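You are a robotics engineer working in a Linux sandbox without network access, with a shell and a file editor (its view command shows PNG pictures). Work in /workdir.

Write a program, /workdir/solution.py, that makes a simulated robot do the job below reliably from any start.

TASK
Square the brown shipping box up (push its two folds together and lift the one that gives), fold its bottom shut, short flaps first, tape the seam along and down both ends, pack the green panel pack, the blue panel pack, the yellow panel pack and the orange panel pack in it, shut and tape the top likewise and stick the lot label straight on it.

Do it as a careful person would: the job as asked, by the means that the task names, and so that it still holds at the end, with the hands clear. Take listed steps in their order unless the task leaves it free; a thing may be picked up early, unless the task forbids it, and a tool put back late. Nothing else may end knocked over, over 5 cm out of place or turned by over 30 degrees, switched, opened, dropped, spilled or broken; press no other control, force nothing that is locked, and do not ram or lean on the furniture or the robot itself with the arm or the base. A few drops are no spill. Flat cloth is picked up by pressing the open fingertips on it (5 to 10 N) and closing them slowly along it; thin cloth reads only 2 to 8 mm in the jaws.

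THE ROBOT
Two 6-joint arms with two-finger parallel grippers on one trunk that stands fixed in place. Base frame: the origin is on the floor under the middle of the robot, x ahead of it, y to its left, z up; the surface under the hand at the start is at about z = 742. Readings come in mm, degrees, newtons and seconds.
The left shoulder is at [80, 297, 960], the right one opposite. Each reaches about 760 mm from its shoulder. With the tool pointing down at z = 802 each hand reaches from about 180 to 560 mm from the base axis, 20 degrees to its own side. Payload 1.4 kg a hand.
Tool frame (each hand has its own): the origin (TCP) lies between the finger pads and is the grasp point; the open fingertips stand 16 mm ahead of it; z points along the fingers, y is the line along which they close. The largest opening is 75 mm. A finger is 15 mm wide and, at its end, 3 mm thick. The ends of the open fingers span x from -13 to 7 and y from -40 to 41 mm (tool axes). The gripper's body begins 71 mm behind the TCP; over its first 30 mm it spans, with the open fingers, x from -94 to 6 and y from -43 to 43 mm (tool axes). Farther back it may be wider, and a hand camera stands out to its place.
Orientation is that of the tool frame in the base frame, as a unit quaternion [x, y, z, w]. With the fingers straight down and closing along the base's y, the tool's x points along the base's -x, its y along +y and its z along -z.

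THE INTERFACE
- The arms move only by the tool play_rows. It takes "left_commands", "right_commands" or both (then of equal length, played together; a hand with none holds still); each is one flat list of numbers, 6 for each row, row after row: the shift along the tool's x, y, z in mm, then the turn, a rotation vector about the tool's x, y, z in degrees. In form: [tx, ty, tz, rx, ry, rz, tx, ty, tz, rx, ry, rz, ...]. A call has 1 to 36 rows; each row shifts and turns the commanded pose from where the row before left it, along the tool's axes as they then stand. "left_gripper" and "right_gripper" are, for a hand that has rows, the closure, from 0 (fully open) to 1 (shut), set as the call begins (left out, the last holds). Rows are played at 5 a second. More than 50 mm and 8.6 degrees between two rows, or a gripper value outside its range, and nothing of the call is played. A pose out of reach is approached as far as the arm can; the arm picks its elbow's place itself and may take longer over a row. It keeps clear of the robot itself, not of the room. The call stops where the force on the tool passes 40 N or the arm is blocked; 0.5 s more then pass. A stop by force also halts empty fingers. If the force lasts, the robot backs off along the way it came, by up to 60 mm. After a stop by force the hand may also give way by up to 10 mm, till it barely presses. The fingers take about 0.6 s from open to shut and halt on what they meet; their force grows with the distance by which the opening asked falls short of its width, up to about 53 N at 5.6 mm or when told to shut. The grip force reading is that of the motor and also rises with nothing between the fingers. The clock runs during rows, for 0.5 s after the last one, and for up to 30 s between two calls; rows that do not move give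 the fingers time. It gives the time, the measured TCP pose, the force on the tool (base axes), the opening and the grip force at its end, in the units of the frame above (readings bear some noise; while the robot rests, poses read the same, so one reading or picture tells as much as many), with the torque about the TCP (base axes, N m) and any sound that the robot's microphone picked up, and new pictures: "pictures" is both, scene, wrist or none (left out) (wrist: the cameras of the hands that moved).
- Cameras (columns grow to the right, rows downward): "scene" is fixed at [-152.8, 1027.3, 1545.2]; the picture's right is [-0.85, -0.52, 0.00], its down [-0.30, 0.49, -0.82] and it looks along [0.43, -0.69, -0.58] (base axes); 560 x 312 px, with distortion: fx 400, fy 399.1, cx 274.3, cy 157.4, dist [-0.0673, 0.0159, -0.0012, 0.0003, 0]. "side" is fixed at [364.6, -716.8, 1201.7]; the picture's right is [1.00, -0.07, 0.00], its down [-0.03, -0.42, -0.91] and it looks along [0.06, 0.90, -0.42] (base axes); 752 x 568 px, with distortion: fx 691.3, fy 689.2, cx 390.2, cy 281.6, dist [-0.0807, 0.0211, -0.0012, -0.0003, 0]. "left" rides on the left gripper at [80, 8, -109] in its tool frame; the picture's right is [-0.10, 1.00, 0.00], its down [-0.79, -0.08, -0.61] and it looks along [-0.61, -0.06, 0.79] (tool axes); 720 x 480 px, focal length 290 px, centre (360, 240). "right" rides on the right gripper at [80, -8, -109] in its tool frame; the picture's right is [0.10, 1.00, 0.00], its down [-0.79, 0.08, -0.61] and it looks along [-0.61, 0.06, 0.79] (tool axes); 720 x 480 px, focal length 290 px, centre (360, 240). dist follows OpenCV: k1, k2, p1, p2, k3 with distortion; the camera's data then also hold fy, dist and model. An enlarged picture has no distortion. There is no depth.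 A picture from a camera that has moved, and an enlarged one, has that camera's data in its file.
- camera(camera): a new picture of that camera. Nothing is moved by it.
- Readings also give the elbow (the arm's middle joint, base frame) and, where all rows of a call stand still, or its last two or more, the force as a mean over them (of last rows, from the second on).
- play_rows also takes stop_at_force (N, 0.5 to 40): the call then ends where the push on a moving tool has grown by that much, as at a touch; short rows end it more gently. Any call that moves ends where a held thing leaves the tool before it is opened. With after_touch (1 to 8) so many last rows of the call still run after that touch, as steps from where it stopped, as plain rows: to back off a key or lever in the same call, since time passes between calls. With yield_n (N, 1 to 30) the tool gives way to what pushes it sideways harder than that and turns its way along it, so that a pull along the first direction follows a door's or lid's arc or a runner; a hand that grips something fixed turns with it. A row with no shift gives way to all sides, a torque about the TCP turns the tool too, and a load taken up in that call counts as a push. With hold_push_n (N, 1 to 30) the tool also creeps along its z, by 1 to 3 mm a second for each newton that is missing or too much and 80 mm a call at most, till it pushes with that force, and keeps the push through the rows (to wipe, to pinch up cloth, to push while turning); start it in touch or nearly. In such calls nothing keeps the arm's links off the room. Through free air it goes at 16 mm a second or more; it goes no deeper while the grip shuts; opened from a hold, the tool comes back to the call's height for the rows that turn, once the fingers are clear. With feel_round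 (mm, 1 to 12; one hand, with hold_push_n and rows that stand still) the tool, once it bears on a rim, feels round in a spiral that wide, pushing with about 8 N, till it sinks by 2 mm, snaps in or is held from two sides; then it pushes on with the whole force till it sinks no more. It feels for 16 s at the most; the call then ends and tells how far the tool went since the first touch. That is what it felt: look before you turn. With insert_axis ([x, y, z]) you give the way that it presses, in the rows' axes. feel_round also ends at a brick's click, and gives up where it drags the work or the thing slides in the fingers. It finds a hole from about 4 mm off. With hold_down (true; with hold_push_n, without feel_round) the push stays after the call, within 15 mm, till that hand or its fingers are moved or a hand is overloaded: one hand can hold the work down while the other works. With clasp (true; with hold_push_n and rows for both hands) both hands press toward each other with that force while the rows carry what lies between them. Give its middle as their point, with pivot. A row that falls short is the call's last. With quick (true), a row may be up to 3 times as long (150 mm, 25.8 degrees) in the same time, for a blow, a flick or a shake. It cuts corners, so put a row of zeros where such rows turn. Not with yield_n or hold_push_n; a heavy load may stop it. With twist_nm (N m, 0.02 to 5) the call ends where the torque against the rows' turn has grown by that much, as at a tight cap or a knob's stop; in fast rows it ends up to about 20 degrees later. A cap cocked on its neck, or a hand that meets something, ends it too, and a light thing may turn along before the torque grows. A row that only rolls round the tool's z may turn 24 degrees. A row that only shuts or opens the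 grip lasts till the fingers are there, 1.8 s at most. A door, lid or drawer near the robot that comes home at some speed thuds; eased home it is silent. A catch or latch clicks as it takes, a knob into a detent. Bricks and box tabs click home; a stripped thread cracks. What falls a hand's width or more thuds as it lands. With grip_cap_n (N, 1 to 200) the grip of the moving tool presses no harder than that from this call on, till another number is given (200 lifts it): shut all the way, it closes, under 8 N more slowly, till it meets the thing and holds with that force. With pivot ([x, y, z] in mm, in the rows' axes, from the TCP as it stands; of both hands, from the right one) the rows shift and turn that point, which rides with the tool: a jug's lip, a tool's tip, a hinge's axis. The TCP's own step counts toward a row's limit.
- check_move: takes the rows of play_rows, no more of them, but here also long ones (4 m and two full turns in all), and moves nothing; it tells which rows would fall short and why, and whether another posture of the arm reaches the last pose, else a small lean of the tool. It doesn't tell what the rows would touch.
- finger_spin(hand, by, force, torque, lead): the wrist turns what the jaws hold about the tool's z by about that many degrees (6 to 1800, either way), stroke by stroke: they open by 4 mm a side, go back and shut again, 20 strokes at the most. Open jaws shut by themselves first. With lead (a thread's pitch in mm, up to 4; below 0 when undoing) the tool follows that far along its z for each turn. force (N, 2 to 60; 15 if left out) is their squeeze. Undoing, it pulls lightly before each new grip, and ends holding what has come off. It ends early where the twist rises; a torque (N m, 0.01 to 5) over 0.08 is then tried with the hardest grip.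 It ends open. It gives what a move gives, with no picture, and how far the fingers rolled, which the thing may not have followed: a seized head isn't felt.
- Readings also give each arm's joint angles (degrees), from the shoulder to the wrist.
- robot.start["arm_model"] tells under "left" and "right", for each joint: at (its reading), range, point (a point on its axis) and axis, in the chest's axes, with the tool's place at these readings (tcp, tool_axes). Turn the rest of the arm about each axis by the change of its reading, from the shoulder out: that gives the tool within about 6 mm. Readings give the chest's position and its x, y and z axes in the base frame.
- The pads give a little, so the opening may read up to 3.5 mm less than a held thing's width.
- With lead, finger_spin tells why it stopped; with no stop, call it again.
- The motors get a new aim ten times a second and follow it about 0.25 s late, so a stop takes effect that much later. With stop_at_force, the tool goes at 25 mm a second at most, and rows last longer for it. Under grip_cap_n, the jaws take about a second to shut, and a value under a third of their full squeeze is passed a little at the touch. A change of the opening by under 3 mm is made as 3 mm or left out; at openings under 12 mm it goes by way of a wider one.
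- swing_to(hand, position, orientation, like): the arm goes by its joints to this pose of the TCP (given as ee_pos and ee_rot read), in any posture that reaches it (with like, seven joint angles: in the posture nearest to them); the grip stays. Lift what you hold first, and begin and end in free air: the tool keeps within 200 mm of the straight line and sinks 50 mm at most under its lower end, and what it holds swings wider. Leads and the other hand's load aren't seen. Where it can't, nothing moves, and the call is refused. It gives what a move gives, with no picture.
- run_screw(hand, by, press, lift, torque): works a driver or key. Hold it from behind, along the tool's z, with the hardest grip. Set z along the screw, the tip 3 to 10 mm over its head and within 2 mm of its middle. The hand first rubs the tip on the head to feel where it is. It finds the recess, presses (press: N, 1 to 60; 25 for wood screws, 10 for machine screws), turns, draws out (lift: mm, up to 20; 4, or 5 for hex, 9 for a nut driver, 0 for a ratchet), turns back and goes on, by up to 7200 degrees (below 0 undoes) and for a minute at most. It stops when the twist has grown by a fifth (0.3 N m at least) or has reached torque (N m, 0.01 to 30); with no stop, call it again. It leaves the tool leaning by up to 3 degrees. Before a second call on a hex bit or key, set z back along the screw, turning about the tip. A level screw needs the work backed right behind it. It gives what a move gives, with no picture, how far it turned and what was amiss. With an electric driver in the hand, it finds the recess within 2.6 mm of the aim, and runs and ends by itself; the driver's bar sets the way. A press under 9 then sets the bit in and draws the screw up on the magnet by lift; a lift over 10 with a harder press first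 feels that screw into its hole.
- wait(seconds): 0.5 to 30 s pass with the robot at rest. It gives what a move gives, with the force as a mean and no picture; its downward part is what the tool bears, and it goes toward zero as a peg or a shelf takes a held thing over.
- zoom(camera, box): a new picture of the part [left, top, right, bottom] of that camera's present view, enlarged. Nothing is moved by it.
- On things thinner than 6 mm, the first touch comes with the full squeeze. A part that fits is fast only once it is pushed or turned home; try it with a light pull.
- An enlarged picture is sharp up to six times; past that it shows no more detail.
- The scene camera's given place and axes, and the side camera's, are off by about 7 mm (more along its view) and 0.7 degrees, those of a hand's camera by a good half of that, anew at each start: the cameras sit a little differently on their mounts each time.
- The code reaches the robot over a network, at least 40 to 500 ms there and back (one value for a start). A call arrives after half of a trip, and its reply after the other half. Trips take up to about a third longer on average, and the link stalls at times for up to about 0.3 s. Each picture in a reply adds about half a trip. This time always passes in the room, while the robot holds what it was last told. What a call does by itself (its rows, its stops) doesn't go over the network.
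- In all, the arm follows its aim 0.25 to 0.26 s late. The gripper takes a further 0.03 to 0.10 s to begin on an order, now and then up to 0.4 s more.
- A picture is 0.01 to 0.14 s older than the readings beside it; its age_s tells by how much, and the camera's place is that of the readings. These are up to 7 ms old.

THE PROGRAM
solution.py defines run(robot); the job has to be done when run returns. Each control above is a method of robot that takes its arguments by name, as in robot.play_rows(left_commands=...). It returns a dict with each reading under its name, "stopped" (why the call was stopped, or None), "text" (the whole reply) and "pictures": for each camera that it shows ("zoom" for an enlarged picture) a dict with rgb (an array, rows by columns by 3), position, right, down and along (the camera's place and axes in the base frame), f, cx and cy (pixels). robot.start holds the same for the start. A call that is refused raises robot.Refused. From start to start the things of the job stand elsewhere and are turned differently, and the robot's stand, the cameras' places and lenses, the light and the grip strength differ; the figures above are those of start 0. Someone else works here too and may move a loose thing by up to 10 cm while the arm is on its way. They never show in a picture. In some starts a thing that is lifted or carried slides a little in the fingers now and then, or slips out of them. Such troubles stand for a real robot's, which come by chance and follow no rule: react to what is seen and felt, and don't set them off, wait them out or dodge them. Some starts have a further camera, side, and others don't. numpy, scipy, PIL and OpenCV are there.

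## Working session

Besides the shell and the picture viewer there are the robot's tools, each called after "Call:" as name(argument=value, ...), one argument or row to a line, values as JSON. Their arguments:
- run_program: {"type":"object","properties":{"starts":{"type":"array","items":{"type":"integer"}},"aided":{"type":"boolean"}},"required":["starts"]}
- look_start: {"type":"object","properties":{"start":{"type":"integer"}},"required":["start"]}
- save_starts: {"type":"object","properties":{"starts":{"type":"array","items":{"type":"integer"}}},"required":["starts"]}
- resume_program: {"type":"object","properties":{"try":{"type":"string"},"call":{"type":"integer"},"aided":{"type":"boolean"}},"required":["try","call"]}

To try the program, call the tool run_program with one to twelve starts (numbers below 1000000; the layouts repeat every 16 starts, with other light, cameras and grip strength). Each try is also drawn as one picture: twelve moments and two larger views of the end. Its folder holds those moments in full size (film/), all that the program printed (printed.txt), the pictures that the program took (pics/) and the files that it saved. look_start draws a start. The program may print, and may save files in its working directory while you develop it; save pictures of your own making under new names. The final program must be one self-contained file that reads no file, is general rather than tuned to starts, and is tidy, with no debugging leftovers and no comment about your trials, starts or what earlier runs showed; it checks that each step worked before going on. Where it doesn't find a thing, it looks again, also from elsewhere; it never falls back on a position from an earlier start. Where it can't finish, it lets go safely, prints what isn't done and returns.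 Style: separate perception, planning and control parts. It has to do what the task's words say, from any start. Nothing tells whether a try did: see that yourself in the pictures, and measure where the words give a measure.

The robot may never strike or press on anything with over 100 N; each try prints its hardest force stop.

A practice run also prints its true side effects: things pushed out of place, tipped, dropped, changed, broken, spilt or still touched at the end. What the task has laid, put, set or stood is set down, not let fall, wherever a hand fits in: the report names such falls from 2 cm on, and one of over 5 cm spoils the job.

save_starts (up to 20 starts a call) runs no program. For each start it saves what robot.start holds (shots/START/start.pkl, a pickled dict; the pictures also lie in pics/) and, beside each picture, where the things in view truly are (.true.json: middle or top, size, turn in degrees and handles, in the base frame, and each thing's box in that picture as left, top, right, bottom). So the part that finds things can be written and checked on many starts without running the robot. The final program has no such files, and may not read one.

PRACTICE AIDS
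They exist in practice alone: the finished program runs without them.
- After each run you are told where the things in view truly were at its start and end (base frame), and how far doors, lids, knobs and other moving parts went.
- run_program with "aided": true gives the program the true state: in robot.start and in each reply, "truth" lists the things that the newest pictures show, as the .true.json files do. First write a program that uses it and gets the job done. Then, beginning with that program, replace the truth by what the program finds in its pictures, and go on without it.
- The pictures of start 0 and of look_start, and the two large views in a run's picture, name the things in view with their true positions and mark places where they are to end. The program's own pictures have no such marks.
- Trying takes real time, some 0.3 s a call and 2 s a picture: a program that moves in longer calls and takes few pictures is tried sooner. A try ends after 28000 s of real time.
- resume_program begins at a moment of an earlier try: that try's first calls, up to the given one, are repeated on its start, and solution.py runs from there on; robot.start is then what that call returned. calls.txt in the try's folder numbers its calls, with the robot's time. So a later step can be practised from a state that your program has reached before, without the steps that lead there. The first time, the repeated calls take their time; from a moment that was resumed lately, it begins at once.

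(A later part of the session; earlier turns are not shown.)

```bash
cd /workdir && cat src/80_worker.py src/70_control.py
```

```text
# ======================================================================================
# Control: looking, picking up and setting down
# ======================================================================================

ATTEMPTS = 6


def moved_much(before, after, distance=10, angle=6):
    return (before.gap(after) > vec(distance, angle)).any()


class Worker:
    """The robot's basic skills."""

    def __init__(self, robot):
        self.rig, self.scene = Rig(robot), Scene()
        self.plan = Planner(self.rig.arms, self.scene)

    def persist(self, action, *arguments):
        """Does something, backing off and starting anew after each setback."""
        for attempt in range(ATTEMPTS):
            try:
                if attempt:
                    self.recover()
                return action(*arguments)
            except Setback as setback:
                if attempt == ATTEMPTS - 1:
                    raise
                print('Trying again: %s.' % setback)

    def recover(self):
        """Takes the hands off whatever they touch, and sets a pack or the gun back where it was taken from."""
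        rig, paths = self.rig, {}
        for hand in HANDS:
            tool = rig.tool(hand)
            ways = [tool.moved(EZ * up - tool.R[:, 2] * back) for up, back in ((15, 35), (35, 10), (0, 35), (0, 15), (0, 0))]
            motions = [Motion(hand, [way], rig.opening(hand), rig.loads[hand]) for way in ways]
            paths[hand] = [tool] + self.plan.choose(motions, self.plan.space(spheres=rig.spheres(OTHER[hand])))[0].steps
        rig.follow(paths, step=10)
        for hand, load in rig.loads.items():
            if load and load.thing.name in MOVABLE:
                if rig.opening(hand) < 12:
                    rig.loads[hand] = None
                else:
                    self.set_down(hand, load.thing.source)

    def go(self, hand, goal, opening=None, then=()):
        """Takes a hand to a pose; the other hand first makes way for that and for the waypoints that follow."""
        rig, other = self.rig, OTHER[hand]
        there = self.plan.swept([Motion(hand, [goal, *then], WIDEST, rig.loads[hand])])
        pressing = rig.last[other] and rig.last[other].push.any()
        if not pressing and not rig.loads[other] and apart(there, rig.spheres(other)) < (30 if then else 5):
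            rig.travel(other, self.rest_pose(other), self.scene.blocks())
        rig.travel(hand, goal, self.scene.blocks(), opening)

    def rest_pose(self, hand):
        return self.rig.arms[hand].pose_at(vec(*SURVEY_POSTURES[0]))

    def perform(self, motions, step=10):
        """Brings both hands to the box and leads them through their motions together."""
        for motion in motions:
            self.go(motion.hand, motion.steps[0], motion.opening)
        self.confirm_box()
        self.rig.follow({motion.hand: motion.steps[1:] for motion in motions}, step=step)

    # ---- looking

    def look_around(self, aside=0):
        """Views of the whole table from both hands."""
        rig, views = self.rig, []
        for posture in np.array(SURVEY_POSTURES, float) - (aside, 0, 0, 0, 0, aside):
            for hand in HANDS:
                pose = rig.arms[hand].forward(posture)
                space = self.plan.space(spheres=rig.spheres(OTHER[hand]))
                if not rig.loads[hand] and self.plan.rate(Motion(hand, [pose], WIDEST), space=space) > -30 \
                        and space.clearance(rig.body(hand, WIDEST), posture) > 10:
                    rig.travel(hand, rig.arms[hand].pose_at(posture), self.scene.blocks(), WIDEST)
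                    views += rig.look(hand)
        return views

    def note(self, name, views):
        """Updates a thing's place from these views; gives the thing if they show it."""
        found = recognise(self.scene[name], views) if views else None
        if not found:
            return None
        thing, sighting = found
        thing.joints = sighting.joints
        return self.scene.put(thing, at_height(sighting.pose, thing.z))

    def find(self, name, views=()):
        """Finds a thing in these views, or else by looking around from several places."""
        thing = self.note(name, views) or self.note(name, self.look_around()) or self.note(name, self.look_around(25))
        if not thing:
            raise Setback('the %s is not to be seen' % title(name))
        return thing

    def face(self, hand, point, bearing, *standoff):
        """Points a hand's camera at a place."""
        space = self.plan.space(spheres=self.rig.spheres(OTHER[hand]))
        self.go(hand, self.plan.viewpoint(hand, point, bearing, space, *standoff), WIDEST)

    def watch_box(self, bearings=(-60, 60)):
        """Views of the box from each free hand."""
        middle = self.scene['box'].blocks()[0].pose.p
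        hands = [hand for hand in HANDS if not self.rig.loads[hand]]
        for hand in hands:
            self.face(hand, middle, bearings[HANDS.index(hand)])
        return self.rig.look(*hands)

    def see_box(self, form=None, pose=None):
        """Looks at the box, which is expected to have this form and pose."""
        self.scene.put(form or self.scene['box'], pose or self.scene['box'].pose)
        return self.find('box', self.watch_box())

    def confirm_box(self):
        """A last look from where the hands are, to make sure that the box and the things round it are where they expect them."""
        box, views = self.scene['box'], self.rig.look(*HANDS)
        sighting = fit_shape(Shape(box.shape.layers, box.joints, box.shape.spreads), views, box.pose, tolerance=7)
        if sighting.share < .5 or sighting.sound() and moved_much(box.pose, sighting.pose, 12):
            self.note('box', views)
            raise Setback('the box has moved')
        if self.keep_track(views):
            raise Setback('something has been moved')

    def keep_track(self, views):
        """Notes the packs and the gun where these views show them shifted; tells whether any is."""
        things = [thing for name, thing in self.scene.items() if name in MOVABLE and thing.pose]
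        places = [(thing, moved_to(thing, views)) for thing in things]
        return any([self.scene.put(thing, place) for thing, place in places if place])

    # ---- picking up and setting down

    def locate(self, name):
        return self.scene[name] if self.scene[name].pose else self.find(name)

    def take(self, hand, name, choose_grip):
        """Grips a thing where a last look from above finds it, and lifts it."""
        rig, thing, (opening, force) = self.rig, self.locate(name), HANDLING[name]
        for _ in range(ATTEMPTS):
            grip, expected = choose_grip(thing), thing.pose
            above = self.plan.hover(hand, expected @ grip, (75, 55))
            self.go(hand, above, opening)
            views = rig.look(hand)
            thing = self.find(name, views)
            if not self.keep_track(views) and not moved_much(expected, thing.pose) and not moved_much(above, rig.target(hand)):
                break
        else:
            raise Setback('the %s does not stay put' % title(name))
        tool = thing.pose @ grip
        rig.move(hand, withdrawn(tool, 38), step=12, openings={hand: self.plan.opening(hand, thing, tool)})
        rig.settle(hand)
        rig.shift(hand, tool.p - withdrawn(tool, 38).p, step=9)
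        rig.settle(hand, goal=tool)
        rig.grip(hand, 0, 5, grip_cap_n=force)
        if abs(rig.opening(hand) - thing.bulk[0][0][1] + 1) > 6 or rig.tool(hand).gap(tool)[0] > 10:
            rig.grip(hand, opening, grip_cap_n=200)
            rig.move(hand, above)
            raise Setback('the grip on the %s missed' % title(name))
        rig.loads[hand], thing.source, thing.pose = Load(thing, grip), thing.pose, None
        rig.move(hand, tool.moved(EZ * 55), step=9)

    def check_load(self, hand):
        """Notes how the held thing lies between the fingers; tells whether it is seen to sit properly."""
        rig, load = self.rig, self.rig.loads[hand]
        grip = seen_grip(load.thing, load.grip, *rig.look(hand))
        rig.loads[hand] = Load(load.thing, grip or load.grip)
        return bool(grip)

    def release(self, hand, opening):
        self.rig.last[hand], self.rig.loads[hand] = Step(self.rig.target(hand)), None
        self.rig.shift(hand, 0 * EZ)
        self.rig.grip(hand, opening, grip_cap_n=200)

    def set_down(self, hand, place):
        """Sets the held thing down on the table, and sees that it lies there."""
        rig, thing = self.rig, self.rig.loads[hand].thing
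        self.go(hand, self.plan.hover(hand, place @ rig.loads[hand].grip, (55,) if thing.name in PACK_COLOURS else (110, 80, 55)))
        self.check_load(hand)
        tool = place @ rig.loads[hand].grip
        rig.move(hand, tool.moved(EZ * 40), tool.moved(EZ * 8), step=10)
        rig.move(hand, tool.moved(-EZ), step=4)
        self.release(hand, HANDLING[thing.name][0])
        self.scene.put(thing, place)
        rig.move(hand, withdrawn(tool, 55), step=15)
        return self.find(thing.name, rig.look(hand))


# ======================================================================================
# Control: moving the hands
# ======================================================================================

ROWS_PER_CALL = 36


class Rig:
    """Moves the hands by their true poses and keeps the latest readings."""

    def __init__(self, robot):
        self.robot, self.reading = robot, robot.start
        self.arms = {hand: Arm(hand) for hand in HANDS}
        self.aim = {hand: self.read_pose(hand) for hand in HANDS}
        self.last = dict.fromkeys(HANDS)
        self.loads = dict.fromkeys(HANDS)
        self.unsure = dict.fromkeys(HANDS, False)

    def read_pose(self, hand):
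        return Pose(self.reading[hand + '_ee_pos'], Rotation.from_quat(self.reading[hand + '_ee_rot']).as_matrix())

    def angles(self, hand):
        return np.array(self.reading[hand + '_joint angles'])[[0, 1, 3, 4, 5, 6]]

    def asked(self, hand):
        return self.arms[hand].inverse(self.aim[hand])[0]

    def opening(self, hand):
        return self.reading[hand + '_width']

    def force(self, hand):
        return np.array(self.reading.get(hand + '_mean force') or self.reading[hand + '_force'])

    def torques(self, hand):
        """Outside torques on the joints, from how far the motors trail their command."""
        return np.clip((self.angles(hand) - self.asked(hand)) / JOINT_GIVE, -3, 3)

    def tool(self, hand):
        """Where the tool truly is."""
        return self.arms[hand].correction(self.angles(hand), self.torques(hand)) @ self.read_pose(hand)

    def weight(self, hand):
        return Step(None).forces(self.loads[hand])

    def target(self, hand):
        """The true pose that the present command stands for."""
        return self.last[hand].pose if self.last[hand] else self.arms[hand].pose_at(self.asked(hand), self.weight(hand))

    def angles_for(self, hand, goal):
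        step = as_step(goal)
        return self.arms[hand].angles_for(step.pose, step.forces(self.loads[hand]))

    def look(self, *hands):
        """New pictures from these hands' cameras, once they have come to rest."""
        self.play({hand: [self.aim[hand]] for hand in hands}, pictures='wrist')
        return [View(self.reading['pictures'][hand], self.arms[hand], self.angles(hand), self.opening(hand), self.torques(hand),
                     Body(self.arms[OTHER[hand]], self.opening(OTHER[hand])).spheres(self.angles(OTHER[hand]))) for hand in hands]

    def call(self, control, **arguments):
        try:
            self.reading = getattr(self.robot, control)(**arguments)
        except self.robot.Refused as refusal:
            self.last = dict.fromkeys(HANDS)
            raise Setback('a move was refused (%s)' % refusal) from refusal

    def play(self, commands, openings=None, **options):
        """Plays commanded poses, one a row; tells whether a touch that was asked for ended them."""
        count = max(map(len, commands.values()))
        commands = {hand: poses + poses[-1:] * (count - len(poses)) for hand, poses in commands.items()}
        for first in range(0, count, ROWS_PER_CALL):
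            parts = {hand: [self.aim[hand]] + poses[first:first + ROWS_PER_CALL] for hand, poses in commands.items()}
            arguments = {hand + '_gripper': 1 - float(mm) / WIDEST for hand, mm in (openings or {}).items() if mm is not None}
            for hand, poses in parts.items():
                steps = [a.inv() @ b for a, b in zip(poses, poses[1:])]
                arguments[hand + '_commands'] = [float(x) for step in steps for x in (*step.p, *to_rotvec(step.R))]
            self.call('play_rows', **arguments, **options)
            self.aim.update({hand: poses[-1] for hand, poses in parts.items()})
            short = [hand for hand in parts if self.reading['stopped'] or hand + ' hand out of reach' in self.reading['text']]
            for hand in short:
                self.aim[hand], self.last[hand], self.unsure[hand] = self.aim_after_stop(hand, parts[hand]), None, True
                if re.search(hand + ' hand.*left the tool', self.reading['stopped'] or ''):
                    self.loads[hand] = None
            if short and self.reading['stopped'] and 'stop_at_force' in options:
                return True
            if short:
                raise Setback('a move was ' + (self.reading['stopped'] or 'out of reach').split(';')[0])
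        return False

    def aim_after_stop(self, hand, poses):
        """A touch leaves the command on the rows' line, as far along as the tool got; other stops leave it at the tool."""
        if not self.reading['stopped']:
            arm, q = self.arms[hand], self.angles(hand)
            return arm.forward(q - JOINT_GIVE * arm.torques(q, self.weight(hand)))
        if 'now the measured one' in self.reading['stopped']:
            return self.read_pose(hand)
        named = re.search(r'row (\d+)', self.reading['stopped'])
        last = min(int(named.group(1)), len(poses) - 1) if named else len(poses) - 1
        first = max(last - 3, 0) if named else 0
        line = [poses[i].blend(poses[i + 1], part) for i in range(first, last) for part in np.linspace(0, 1, 11)]
        now = self.read_pose(hand)
        return min(line[::-1] or poses[:1], key=lambda pose: np.hypot(*(pose.gap(now) * vec(1, 3))))

    def resync(self, hand):
        """In free air: makes the robot's commanded pose the known one again."""
        aim, self.unsure[hand] = self.aim[hand], False
        self.call('swing_to', hand=hand, position=aim.p.tolist(), orientation=Rotation.from_matrix(aim.R).as_quat().tolist(),
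                  like=list(self.reading[hand + '_joint angles']))

    def follow(self, paths, openings=None, step=30, spin=6, rest=0, **options):
        """Leads the hands through their waypoints together, `step` mm and `spin` degrees a row at most."""
        at = {hand: self.last[hand] or Step(self.target(hand)) for hand in paths}
        drift = {hand: self.asked(hand) - self.angles_for(hand, at[hand])[0] for hand in paths}
        commands = {hand: [] for hand in paths}
        for i in range(max(map(len, paths.values()))):
            to = {hand: as_step(path[min(i, len(path) - 1)]) for hand, path in paths.items()}
            count = 1
            for hand in paths:
                now, then = (commands[hand] or [self.aim[hand]])[-1], self.arms[hand].forward(self.angles_for(hand, to[hand])[0])
                count = max(count, int(np.ceil(np.max(now.gap(then) / vec(step, spin)))))
            for hand in paths:
                for part in np.arange(1, count + 1) / count:
                    q = self.angles_for(hand, at[hand].blend(to[hand], part))[0] + drift[hand] * (1 - part) * (i == 0)
                    commands[hand].append(self.arms[hand].command(q))
            at = to
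        self.last.update(at)
        return self.play({hand: poses + poses[-1:] * rest for hand, poses in commands.items()}, openings, **options)

    def move(self, hand, *waypoints, **options):
        return self.follow({hand: waypoints}, **options)

    def shift(self, hand, by, **options):
        return self.move(hand, self.target(hand).moved(by), **options)

    def grip(self, hand, opening, rows=3, **options):
        self.play({hand: [self.aim[hand]] * rows}, {hand: opening}, **options)

    def overshoot(self, hand):
        """How far the pressing point of the tool lies beyond its intended place, along its push."""
        step = self.last[hand]
        return (self.tool(hand) @ step.at - step.pose @ step.at) @ unit(step.push)

    def sweep(self, routes, openings=None, pace=1.0):
        """Leads the arms by their joints through lists of joint angles."""
        commands = {}
        for hand, route in routes.items():
            if self.unsure[hand]:
                self.resync(hand)
            arm = self.arms[hand]
            commands[hand], at, self.last[hand] = [], self.asked(hand), None
            for q in route:
                probe = [arm.command(at + (q - at) * part) for part in np.linspace(0, 1, 21)]
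                count = int(np.ceil(max(1, 20 * np.max([a.gap(b) / vec(42, 8) / pace for a, b in zip(probe, probe[1:])]))))
                commands[hand] += [arm.command(at + (q - at) * (k + 1) / count) for k in range(count)]
                commands[hand] += commands[hand][-1:] * (q is not route[-1])
                at = q
        self.play(commands, openings)

    def body(self, hand, opening=None):
        return Body(self.arms[hand], self.opening(hand) if opening is None else opening, self.loads[hand] and self.loads[hand].spheres)

    def spheres(self, hand):
        return self.body(hand).spheres(self.angles(hand))

    def travel(self, hand, goal, blocks, opening=None):
        """Takes a hand through free air to a pose, clear of the blocks and of the other arm."""
        arm, pose, space = self.arms[hand], as_step(goal).pose, Space(blocks, self.spheres(OTHER[hand]))
        ends = arm.angles_for(self.target(hand))[0], arm.angles_for(pose)[0]
        before = self.opening(hand)
        after = before if opening is None else opening
        tight = abs(after - before) > 8 and min(space.clearance(self.body(hand, max(before, after)), q) for q in ends) < 12
        if tight and after < before:
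            self.grip(hand, after, 2)
        route = find_route(self.body(hand, min(before, after) if tight else max(before, after)), space, *ends)
        route = [q - JOINT_GIVE * arm.torques(q, self.weight(hand)) for q in route[:-1]] + [self.angles_for(hand, pose)[0]]
        self.sweep({hand: route}, None if tight else {hand: opening}, .7 if self.loads[hand] else 1)
        if self.tool(hand).gap(pose)[0] > 25:
            raise Setback('something holds the %s arm back' % hand)
        if tight and after > before:
            self.grip(hand, after, 2)

    def settle(self, hand, tolerance=1.0, goal=None):
        """Nudges a resting hand until it is truly where it was sent."""
        goal = goal or self.target(hand)
        for _ in range(2):
            tool, target = self.tool(hand), self.target(hand)
            if not tolerance < np.max(tool.gap(goal) / vec(1, .7)) < 10:
                break
            self.move(hand, Pose(target.p + goal.p - tool.p, goal.R @ tool.R.T @ target.R))
```

```bash
cd /workdir && cat src/55_strokes.py
```

```text
# ======================================================================================
# Planning: where the fingers go for each piece of work
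# ======================================================================================

FINGERTIP, TIP_FRONT, TIP_MIDDLE, TIP_BACK = vec(0, 0, 16), vec(5, 0, 16), vec(-3, 0, 16), vec(-8, 0, 16)
TAPING_YAW = -48.0
CLASP_FORCE = 6.0
HOOK_OPENING, LABEL_OPENING, FLAP_OPENING = 32.0, 34.0, {'left': 30.0, 'right': 0.0}
WORK_GRIP = Pose((45, 0, 0), turn(EZ, 180) @ DOWN)      # the tool in the gun's frame
CARRY_GRIPS = [Pose((15, 0, 0), turn(EY, -tilt) @ DOWN) for tilt in (0, 12, 25)]
UPRIGHT, ANY_TILT = (0,), (0, 12, -12, 25, -25, 40, -40)
TAB_DEPTH = 43.0
PACK_SLOTS = ((-3, 30, 0), (-3, -30, 0), (-16, 30, 1), (-16, -30, 1))       # x, y and layer in the box


class Step:
    """A true tool pose, with the force that a point of the tool is to exert there."""

    def __init__(self, pose, push=(0, 0, 0), at=FINGERTIP):
        self.pose, self.push, self.at = pose, np.array(push, float), np.array(at, float)

    def blend(self, other, part):
        at = other.at if not self.push.any() else self.at if not other.push.any() else self.at + (other.at - self.at) * part
        return Step(self.pose.blend(other.pose, part), self.push + (other.push - self.push) * part, at)

    def moved(self, shift):
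        return Step(self.pose.moved(shift), self.push, self.at)

    def forces(self, load=None):
        """The outside forces on the tool, each as (point in the tool frame, force)."""
        return [(self.at, -self.push)] * bool(self.push.any()) + ([(load.centre, -EZ * load.thing.weight)] if load else [])


def as_step(goal):
    return goal if isinstance(goal, Step) else Step(goal)


class Load:
    """A thing in a hand; `grip` is the tool's pose in the thing's frame."""

    def __init__(self, thing, grip):
        self.thing, self.grip = thing, grip
        self.centre, self.spheres = grip.inv() @ thing.centre, placed_spheres(grip.inv(), thing.spheres)


def lean(toward, angle, x):
    """The tool pointing down, its tip leaning by this angle toward a level direction."""
    return axes(-EZ * cosd(angle) + unit(toward) * sind(angle), x)


def tip_step(frame, point, R, at=FINGERTIP, push=(0, 0, 0)):
    """A point of the tool at a place, with an attitude and a push, all given in a thing's frame."""
    return Step(frame @ Pose(np.asarray(point, float) - R @ at, R), frame.R @ push, at)


def touch(point, normal, R, force=0, away=0, drag=(0, 0, 0)):
    """The shut fingertips pressing on a surface along its inward normal, or standing off from it."""
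    lead = (cuboid((16, 5, 0)) @ (normal @ R)).max()
    return tip_step(Pose(), point - normal * (away + lead), R, TIP_MIDDLE, normal * force + drag)


def attitudes(toward, leans=(50, 35, 20), sways=(0, 20, -20, 35, -35, 50, -50)):
    """Attitudes of a tool that points down and leans toward a level direction."""
    return [axes(-EZ + toward * np.tan(np.radians(a)) + np.cross(EZ, toward) * np.tan(np.radians(b)), turn(EZ, spin) @ -toward)
            for a in leans for b in sways for spin in (0, 45, -45, 90, -90, 135, -135, 180)]


def dragging_path(flat, goal, hand, force=8):
    """One hand's part in drawing the flat box over the table, with a fingertip on top that is steep enough to take it along."""
    def at(part, force=0, away=0, drag=(0, 0, 0)):
        spot = flat.blend(goal, part) @ point
        return touch(spot, -EZ, lean(outward(hand, spot), 12, -outward(hand, spot)), force, away, drag)
    point = (-50, -25, 9) if hand == 'left' else (170, -25, 11)
    way = goal @ point - flat @ point
    drag = way / (np.linalg.norm(way) + 10) * force * .45
    return [at(0, 0, 40), at(0), at(0, force)] + [at(part, force, 0, drag) for part in (0, .5, 1)] + [at(1, force), at(1), at(1, 0, 40)]


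def fold_stop(flat, force=0, away=0, height=1.5, slant=30, down=0):
    """The left fingertip behind the left fold."""
    return tip_step(flat, (-LONG_WALL / 2 - 3 - away, 0, height), lean(EX, slant, -EY), TIP_MIDDLE, (force, 0, -down))


def fold_lift(flat, angle, push=(0, 0, 0), radius=SHORT_WALL + 3):
    """The right fingertip at the right fold, whose end wall is raised by this angle."""
    point = (LONG_WALL / 2 + radius * cosd(angle), 0, BOARD + radius * sind(angle))
    return tip_step(flat, point, lean(-EX, 20 + min(angle, 90) / 4.5, -EY), TIP_MIDDLE, push)


def fold_pinch(flat, angle, force, away=0):
    """Both fingertips pushing the folds toward each other."""
    return {'left': fold_stop(flat, force, away, down=1), 'right': fold_lift(flat, angle, -EX * force, SHORT_WALL + 3 + away)}


def fold_hook(flat, angle, push=(0, 0, 0), away=0):
    """The right fingers astride the right fold: one fingertip on the upper wall, the other finger round the fold."""
    slant = 25 + min(angle, 90) / 9
    depth = HOOK_OPENING * sind(slant)
    x = LONG_WALL / 2 + SHORT_WALL * cosd(angle) + 2 - (depth - 4) * np.tan(np.radians(min(slant, 90 - angle)))
    point = vec(x - HOOK_OPENING / 2 * cosd(slant) + away, 0, 2 * BOARD + SHORT_WALL * sind(angle) - depth / 2)
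    return tip_step(flat, point, lean(-EX, slant, -EY), TIP_MIDDLE, push)


def fold_raising(flat, angle, right=fold_hook, extra=0):
    """Both hands squeezing the sleeve along its diagonal, so that it opens to this angle without tipping."""
    part, push = np.clip((angle - 30) / 40, 0, 1), turn(EY, -angle) @ (-6.5, 0, 3)
    return {'left': fold_stop(flat, extra - 1 - push[0], 3 * part, 1.5 + 6 * part, 30 + 15 * part), 'right': right(flat, angle, push)}


def together(stations):
    return {hand: [station[hand] for station in stations] for hand in HANDS}


def squaring_strokes(flat, shift, start=15):
    """Both hands' ways that raise the parted right fold, shift the sleeve and bend it past square."""
    shifted, halfway = flat @ Pose(EX * shift), max(start, 80)
    slant = np.interp(start, (30, 70), (30, 45))
    return {
        'ready': {'left': [fold_stop(flat, 0, 12, z, slant) for z in (30, 2)],
                  'right': [fold_hook(flat, start, away=10).moved(EZ * z) for z in (30, 1)]},
        'hook': {'left': [fold_stop(flat, 2, 0, 2, slant, 1)], 'right': [fold_hook(flat, start, -2 * EX)]},
        'raise': together([fold_raising(flat, a) for a in np.linspace(min(start + 8, halfway), halfway, 11)]),
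        'shift': together([fold_raising(at, halfway, extra=2.5 * (shift > 0)) for at in (flat, shifted)]),
        'pass': {'left': [fold_raising(shifted, min(a, 95))['left'] for a in range(90, 106, 5)],
                 'right': [fold_raising(shifted, a)['right'] for a in range(90, 106, 5)] + [fold_hook(shifted, 108, (-.5, 0, -9))]},
        'leave': {'left': [fold_stop(shifted, 0, 25, 15, 45), fold_stop(shifted, 0, 130, 130, 45)]},
        'bend': {'right': [fold_hook(shifted, a, (0, 0, -8)) for a in range(111, 136, 4)] + [fold_hook(shifted, 137, (-1, 0, -12))]},
        'ease': {'right': [fold_hook(shifted, a, away=(135 - a) / 6).moved(EZ * (135 - a) / 6) for a in range(135, 89, -5)]
                          + [fold_hook(shifted, 90, away=15).moved(EZ * 40)]}}


def pitched(angle):
    """The direction across a box that lies this far from straight up, toward its far side."""
    return EY * sind(angle) + EZ * cosd(angle)


def end_clasp(frame, hand, pitch, slant, force=0, away=0):
    """Both open fingertips on an end wall, the lower one a little ahead; the frame lies midway between the end walls."""
    inward = SIDE[hand] * EX
    R = axes(inward * cosd(slant) + pitched(pitch) * sind(slant) + pitched(pitch - 90) * sind(1.5), pitched(pitch))
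    return tip_step(frame, -inward * (HALF_LENGTH + away), R, TIP_BACK, inward * force)


def end_pin(frame, hand, pitch, spin, force=0, away=0):
    """The shut fingertips on an end wall, nearly square to it, so that they hold it by friction."""
    inward = SIDE[hand] * EX
    R = axes(inward * cosd(15) + pitched(pitch) * sind(15), pitched(spin))
    return touch(frame @ (-inward * HALF_LENGTH), frame.R @ inward, frame.R @ R, force, away)


def clasped(at, stations, force=CLASP_FORCE):
    """A hand's way in to an end wall, pressing on it through the stations, and out again."""
    first, last = stations[0], stations[-1]
    return ([at(*first, 0, 20), at(*first, 0, 4), at(*first, force / 3, 0)] + [at(*station, force, 0) for station in stations]
            + [at(*last, force / 3, 0), at(*last, 0, 4), at(*last, 0, 20)])


def rolling_path(tube, spot, hand, pitch):
    """One hand's part in tipping the lying sleeve away from the robot, onto its top flaps at the work spot."""
    def at(angle, lift, force, away):
        middle = at_height(tube.blend(spot, angle / 90), MAT_Z + (HALF_SLEEVE - 1) * sind(angle) + HALF_WIDTH * cosd(angle) + lift)
        return end_clasp(middle @ Pose(26 * pitched(angle - 38)), hand, pitch + angle, 14, force, away)
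    return clasped(at, [(0, 0)] + [(angle, 15) for angle in range(0, 91, 15)] + [(90, 5), (90, 1)])


def flipping_path(box, spot, hand, first_pitch, last_pitch, spin):
    """One hand's part in turning the upturned box over about its long axis, onto the work spot."""
    def at(angle, z, force, away):
        pitch = first_pitch + (last_pitch - first_pitch) * angle / 180
        return end_pin(at_height(box.blend(spot, angle / 180), MAT_Z + z), hand, pitch, spin + .97 * angle, force, away)
    return clasped(at, [(0, 95), (0, 118)] + [(angle, 152) for angle in range(24, 145, 24)] + [(180, 110), (180, 92), (180, 85)], 11)


def shoving_path(box, spot, hand, pitch, spin):
    """One hand's part in sliding the standing box over the table."""
    def at(part, force, away):
        return end_pin(at_height(box.blend(spot, part), min(box.p[2] - 17, MAT_Z + 95)), hand, pitch, spin, force, away)
    return clasped(at, [(0,), (.5,), (1,)], 8)


def aligning_path(tube, goal, hand, pitch):
    """One hand's part in shoving and turning the lying sleeve by its end walls."""
    def at(part, force, away):
        return end_clasp(at_height(tube.blend(goal, part), MAT_Z + 95), hand, pitch, 35, force, away)
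    return clasped(at, [(0,), (.5,), (1,)], 3)


def short_flap(box, hand, angle, radius=45, force=0, tilt=None, aside=0):
    """A fingertip on the short flap at its own end of the box, which is folded in by this angle."""
    inward = SIDE[hand] * EX
    normal = inward * cosd(angle) - EZ * sind(angle)
    tilt = np.interp(angle, (0, 90, 130, 165), (55, 35, 22, 10)) if tilt is None else tilt
    point = -inward * SHORT_HINGE + (0, aside, -4) + radius * (EZ * cosd(angle) + inward * sind(angle)) - 2 * normal
    return tip_step(box, point, lean(inward, tilt, -inward), TIP_FRONT, force * normal)


def long_flap(box, hand, angle, force=0, radius=None, aside=9):
    """The right fingertips on the near long flap or one left finger pad on the far one, which is folded in by this angle."""
    along, inward, opening = SIDE[hand] * EX, -SIDE[hand] * EY, FLAP_OPENING[hand]
    normal = inward * cosd(angle) - EZ * sind(angle)
    radius = radius or np.interp(angle, (40, 90), (67, 61) if opening else (54, 48))
    tilt = np.interp(radius, (67, 90), (42, 58)) if opening else 62
    point = -inward * LONG_HINGE - along * aside + radius * (EZ * cosd(angle) + inward * sind(angle)) - normal * 3
    return tip_step(box, point, lean(along, tilt, -along), TIP_FRONT + EY * (opening / 2 or -3), force * normal)


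def wall_push(box, hand, way, ends, R, force=0, away=0):
    """A fingertip beside a corner, on an end wall or a long wall, where it turns the box this way round."""
    side = SIDE[hand]
    point, normal = ((-HALF_LENGTH, -55 * way, 0), EX) if ends else ((-80, HALF_WIDTH * way, 0), -way * EY)
    return touch(box @ (side * vec(*point) - EZ * 25), box.R @ normal * side, R, force, away)


def seam_hold(box, height=0, force=0):
    """The left fingertips astride the seam, holding both long flaps down."""
    return tip_step(box, (-60, 0, 2 + height), lean(EX, 30, -EX), FINGERTIP, -EZ * force)


def roller_step(box, grip, x, z, swing, push=(0, 0, 0)):
    """The gun nose down over the seam with its roller's axis here, the nose swung ahead by this angle."""
    nose, back = -EZ * cosd(swing) - EX * sind(swing), EX * cosd(swing) - EZ * sind(swing)
    return tip_step(box, (x, 0, z), axes(np.cross(nose, back), nose) @ grip.R, grip.inv() @ GUN_ROLLER, push)


def taping_strokes(box, grip):
    """The gun's way up the right end wall, along the seam, down the left end wall, through the cut and off."""
    at = partial(roller_step, box, grip)
    wall, right, left, down = HALF_LENGTH + 12, (-5.5, 0, 0), (5.2, 0, 0), (0, 0, -6.5)
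    return {
        'ready': [at(wall + 25, -TAB_DEPTH, 10)],
        'up': [at(wall, -TAB_DEPTH, 10)] + [at(wall, -TAB_DEPTH, 10, right)] * 3 + [at(wall, -12, 10, right), at(wall, -12, 10)],
        'over': [at(wall + 1, 12, 10), at(114, 23, 10), at(94, 19, 10)] + [at(94, 16, 10, down)] * 3 + [at(45, 16, 5, down)],
        'along': [at(0, 14, -5, down), at(-30, 14, -12, down), at(-60, 14, -20, down), at(-101, 14, -38, down), at(-101, 14, -38)],
        'down': [at(-118, 16, -44), at(-wall - 3, 6, -48), at(-wall, -12, -48)] + [at(-wall, -12, -48, left)] * 3
                + [at(-wall, -TAB_DEPTH, -48, left)] * 2,
        'cut': [at(-wall, -TAB_DEPTH, -36, (4, 0, 0))] * 2 + [at(-wall, -TAB_DEPTH, -36), at(-wall - 25, 5 - TAB_DEPTH, -36)],
        'off': [at(-wall - 25, 50, -36)]}


def pack_grips(thing, hand, tilts):
    """Ways to hold a pack across its width, as tool poses in its frame; a tilt takes the fingers farther out or in."""
    out = outward(hand, thing.pose.p) @ thing.pose.R
    return [Pose((way * 4, 0, -4), axes(np.clip(out * np.tan(np.radians(tilt)), (-1, -.2, 0), (1, .2, 0)) - EZ, way * EX))
            for tilt in tilts for way in (1, -1)]


def nudging_path(thing, way, distance, R):
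    """The shut fingertips' way down behind a pack and along one of its axes with it, pushing low so that it does not tip."""
    size = vec(*thing.bulk[0][0])
    point, normal = thing.pose @ (-way * size / 2 + EZ * (14 - size[2])), thing.pose.R @ way
    start, end = touch(point, normal, R, 0, 7), touch(point + normal * distance, normal, R, 0, 7)
    return [start.moved(EZ * 45), start, touch(point + normal * distance, normal, R, .7), end, end.moved(EZ * 45)]


def withdrawn(tool, height):
    """A tool pose raised in the plane of its fingers, so that they keep off what lies between them."""
    return tool.moved(height * (EZ - tool.R[:, 1] * tool.R[2, 1]))


def packing_path(box, hand, load, slot, tilt, apex):
    """The tool's way in between the upright flaps and down till the pack stands in its slot, leaning to an apex over the box's middle."""
    def holding(R, x, y, z):
        corners = (load.grip.inv() @ cuboid(*load.thing.bulk[0])) @ (box.R @ R).T
        return at_height(Pose(box @ (x, y, 0) - corners.mean(0), box.R @ R), z - corners[:, 2].min())
    (x, y, floor), inward, rim = slot, SIDE[hand] * EX, box.p[2]
    entering, upright = lean(inward + EY * .6, tilt, -inward), axes((x, y, -apex), -inward)
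    return [holding(entering, x / 2, y * .7, rim + FLAP + 8), holding(Pose(R=upright).blend(Pose(R=entering), .25).R, x, y * .9, rim - 20),
            holding(upright, x, y, max(rim - 55, floor + 10)), holding(upright, x, y, floor + 8), holding(upright, x, y, floor - 3)]


def label_grip(bearing, way, tilt=0):
    """The tool in the label's frame, pinching its free end from this bearing."""
    toward = level(90 - bearing)
    z = toward * cosd(tilt) - EZ * sind(tilt)
    return Pose(LABEL_PINCH - EX * .4 * bearing - z * 8, axes(z, way * np.cross(EZ, toward)))


def backed(tool, distance, up=0):
    """A tool pose drawn back on the level."""
    return tool.moved(EZ * up - unit(tool.R[:, 2] * (1, 1, 0)) * distance)


def peeling_path(label, grip):
    """The tool's way to the label's free end, and off the feeder with it."""
    pinch = label @ grip
    return [backed(pinch, 30), pinch] + [pinch.moved(label.R @ way) for way in ((0, -15, 20), (0, -25, 45), (0, -25, 75))]


def label_lowering(place, pitch):
    """The pitched label's poses as its far edge comes down on its place and its pinched end follows on an arc."""
    edge, reach = LABEL_SIZE[1] / 2, LABEL_SIZE[1] / 2 - LABEL_PINCH[1]
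    return [place @ Pose((0, edge - reach * cosd(angle), reach * sind(angle) + above), turn(EX, -pitch)) @ Pose(-LABEL_PINCH)
            for angle, above in [(pitch + 5, 15)] + [(angle, 0) for angle in np.linspace(pitch + 5, 3.5, 4)]]


def label_dab(place, R, y):
    """The right fingertips pressing once on the label's middle line."""
    return [touch(place @ (0, y, 0), -EZ, R, *press) for press in ((0, 20), (0, 0), (7, 0), (7, 0), (0, 0), (0, 12))]
```

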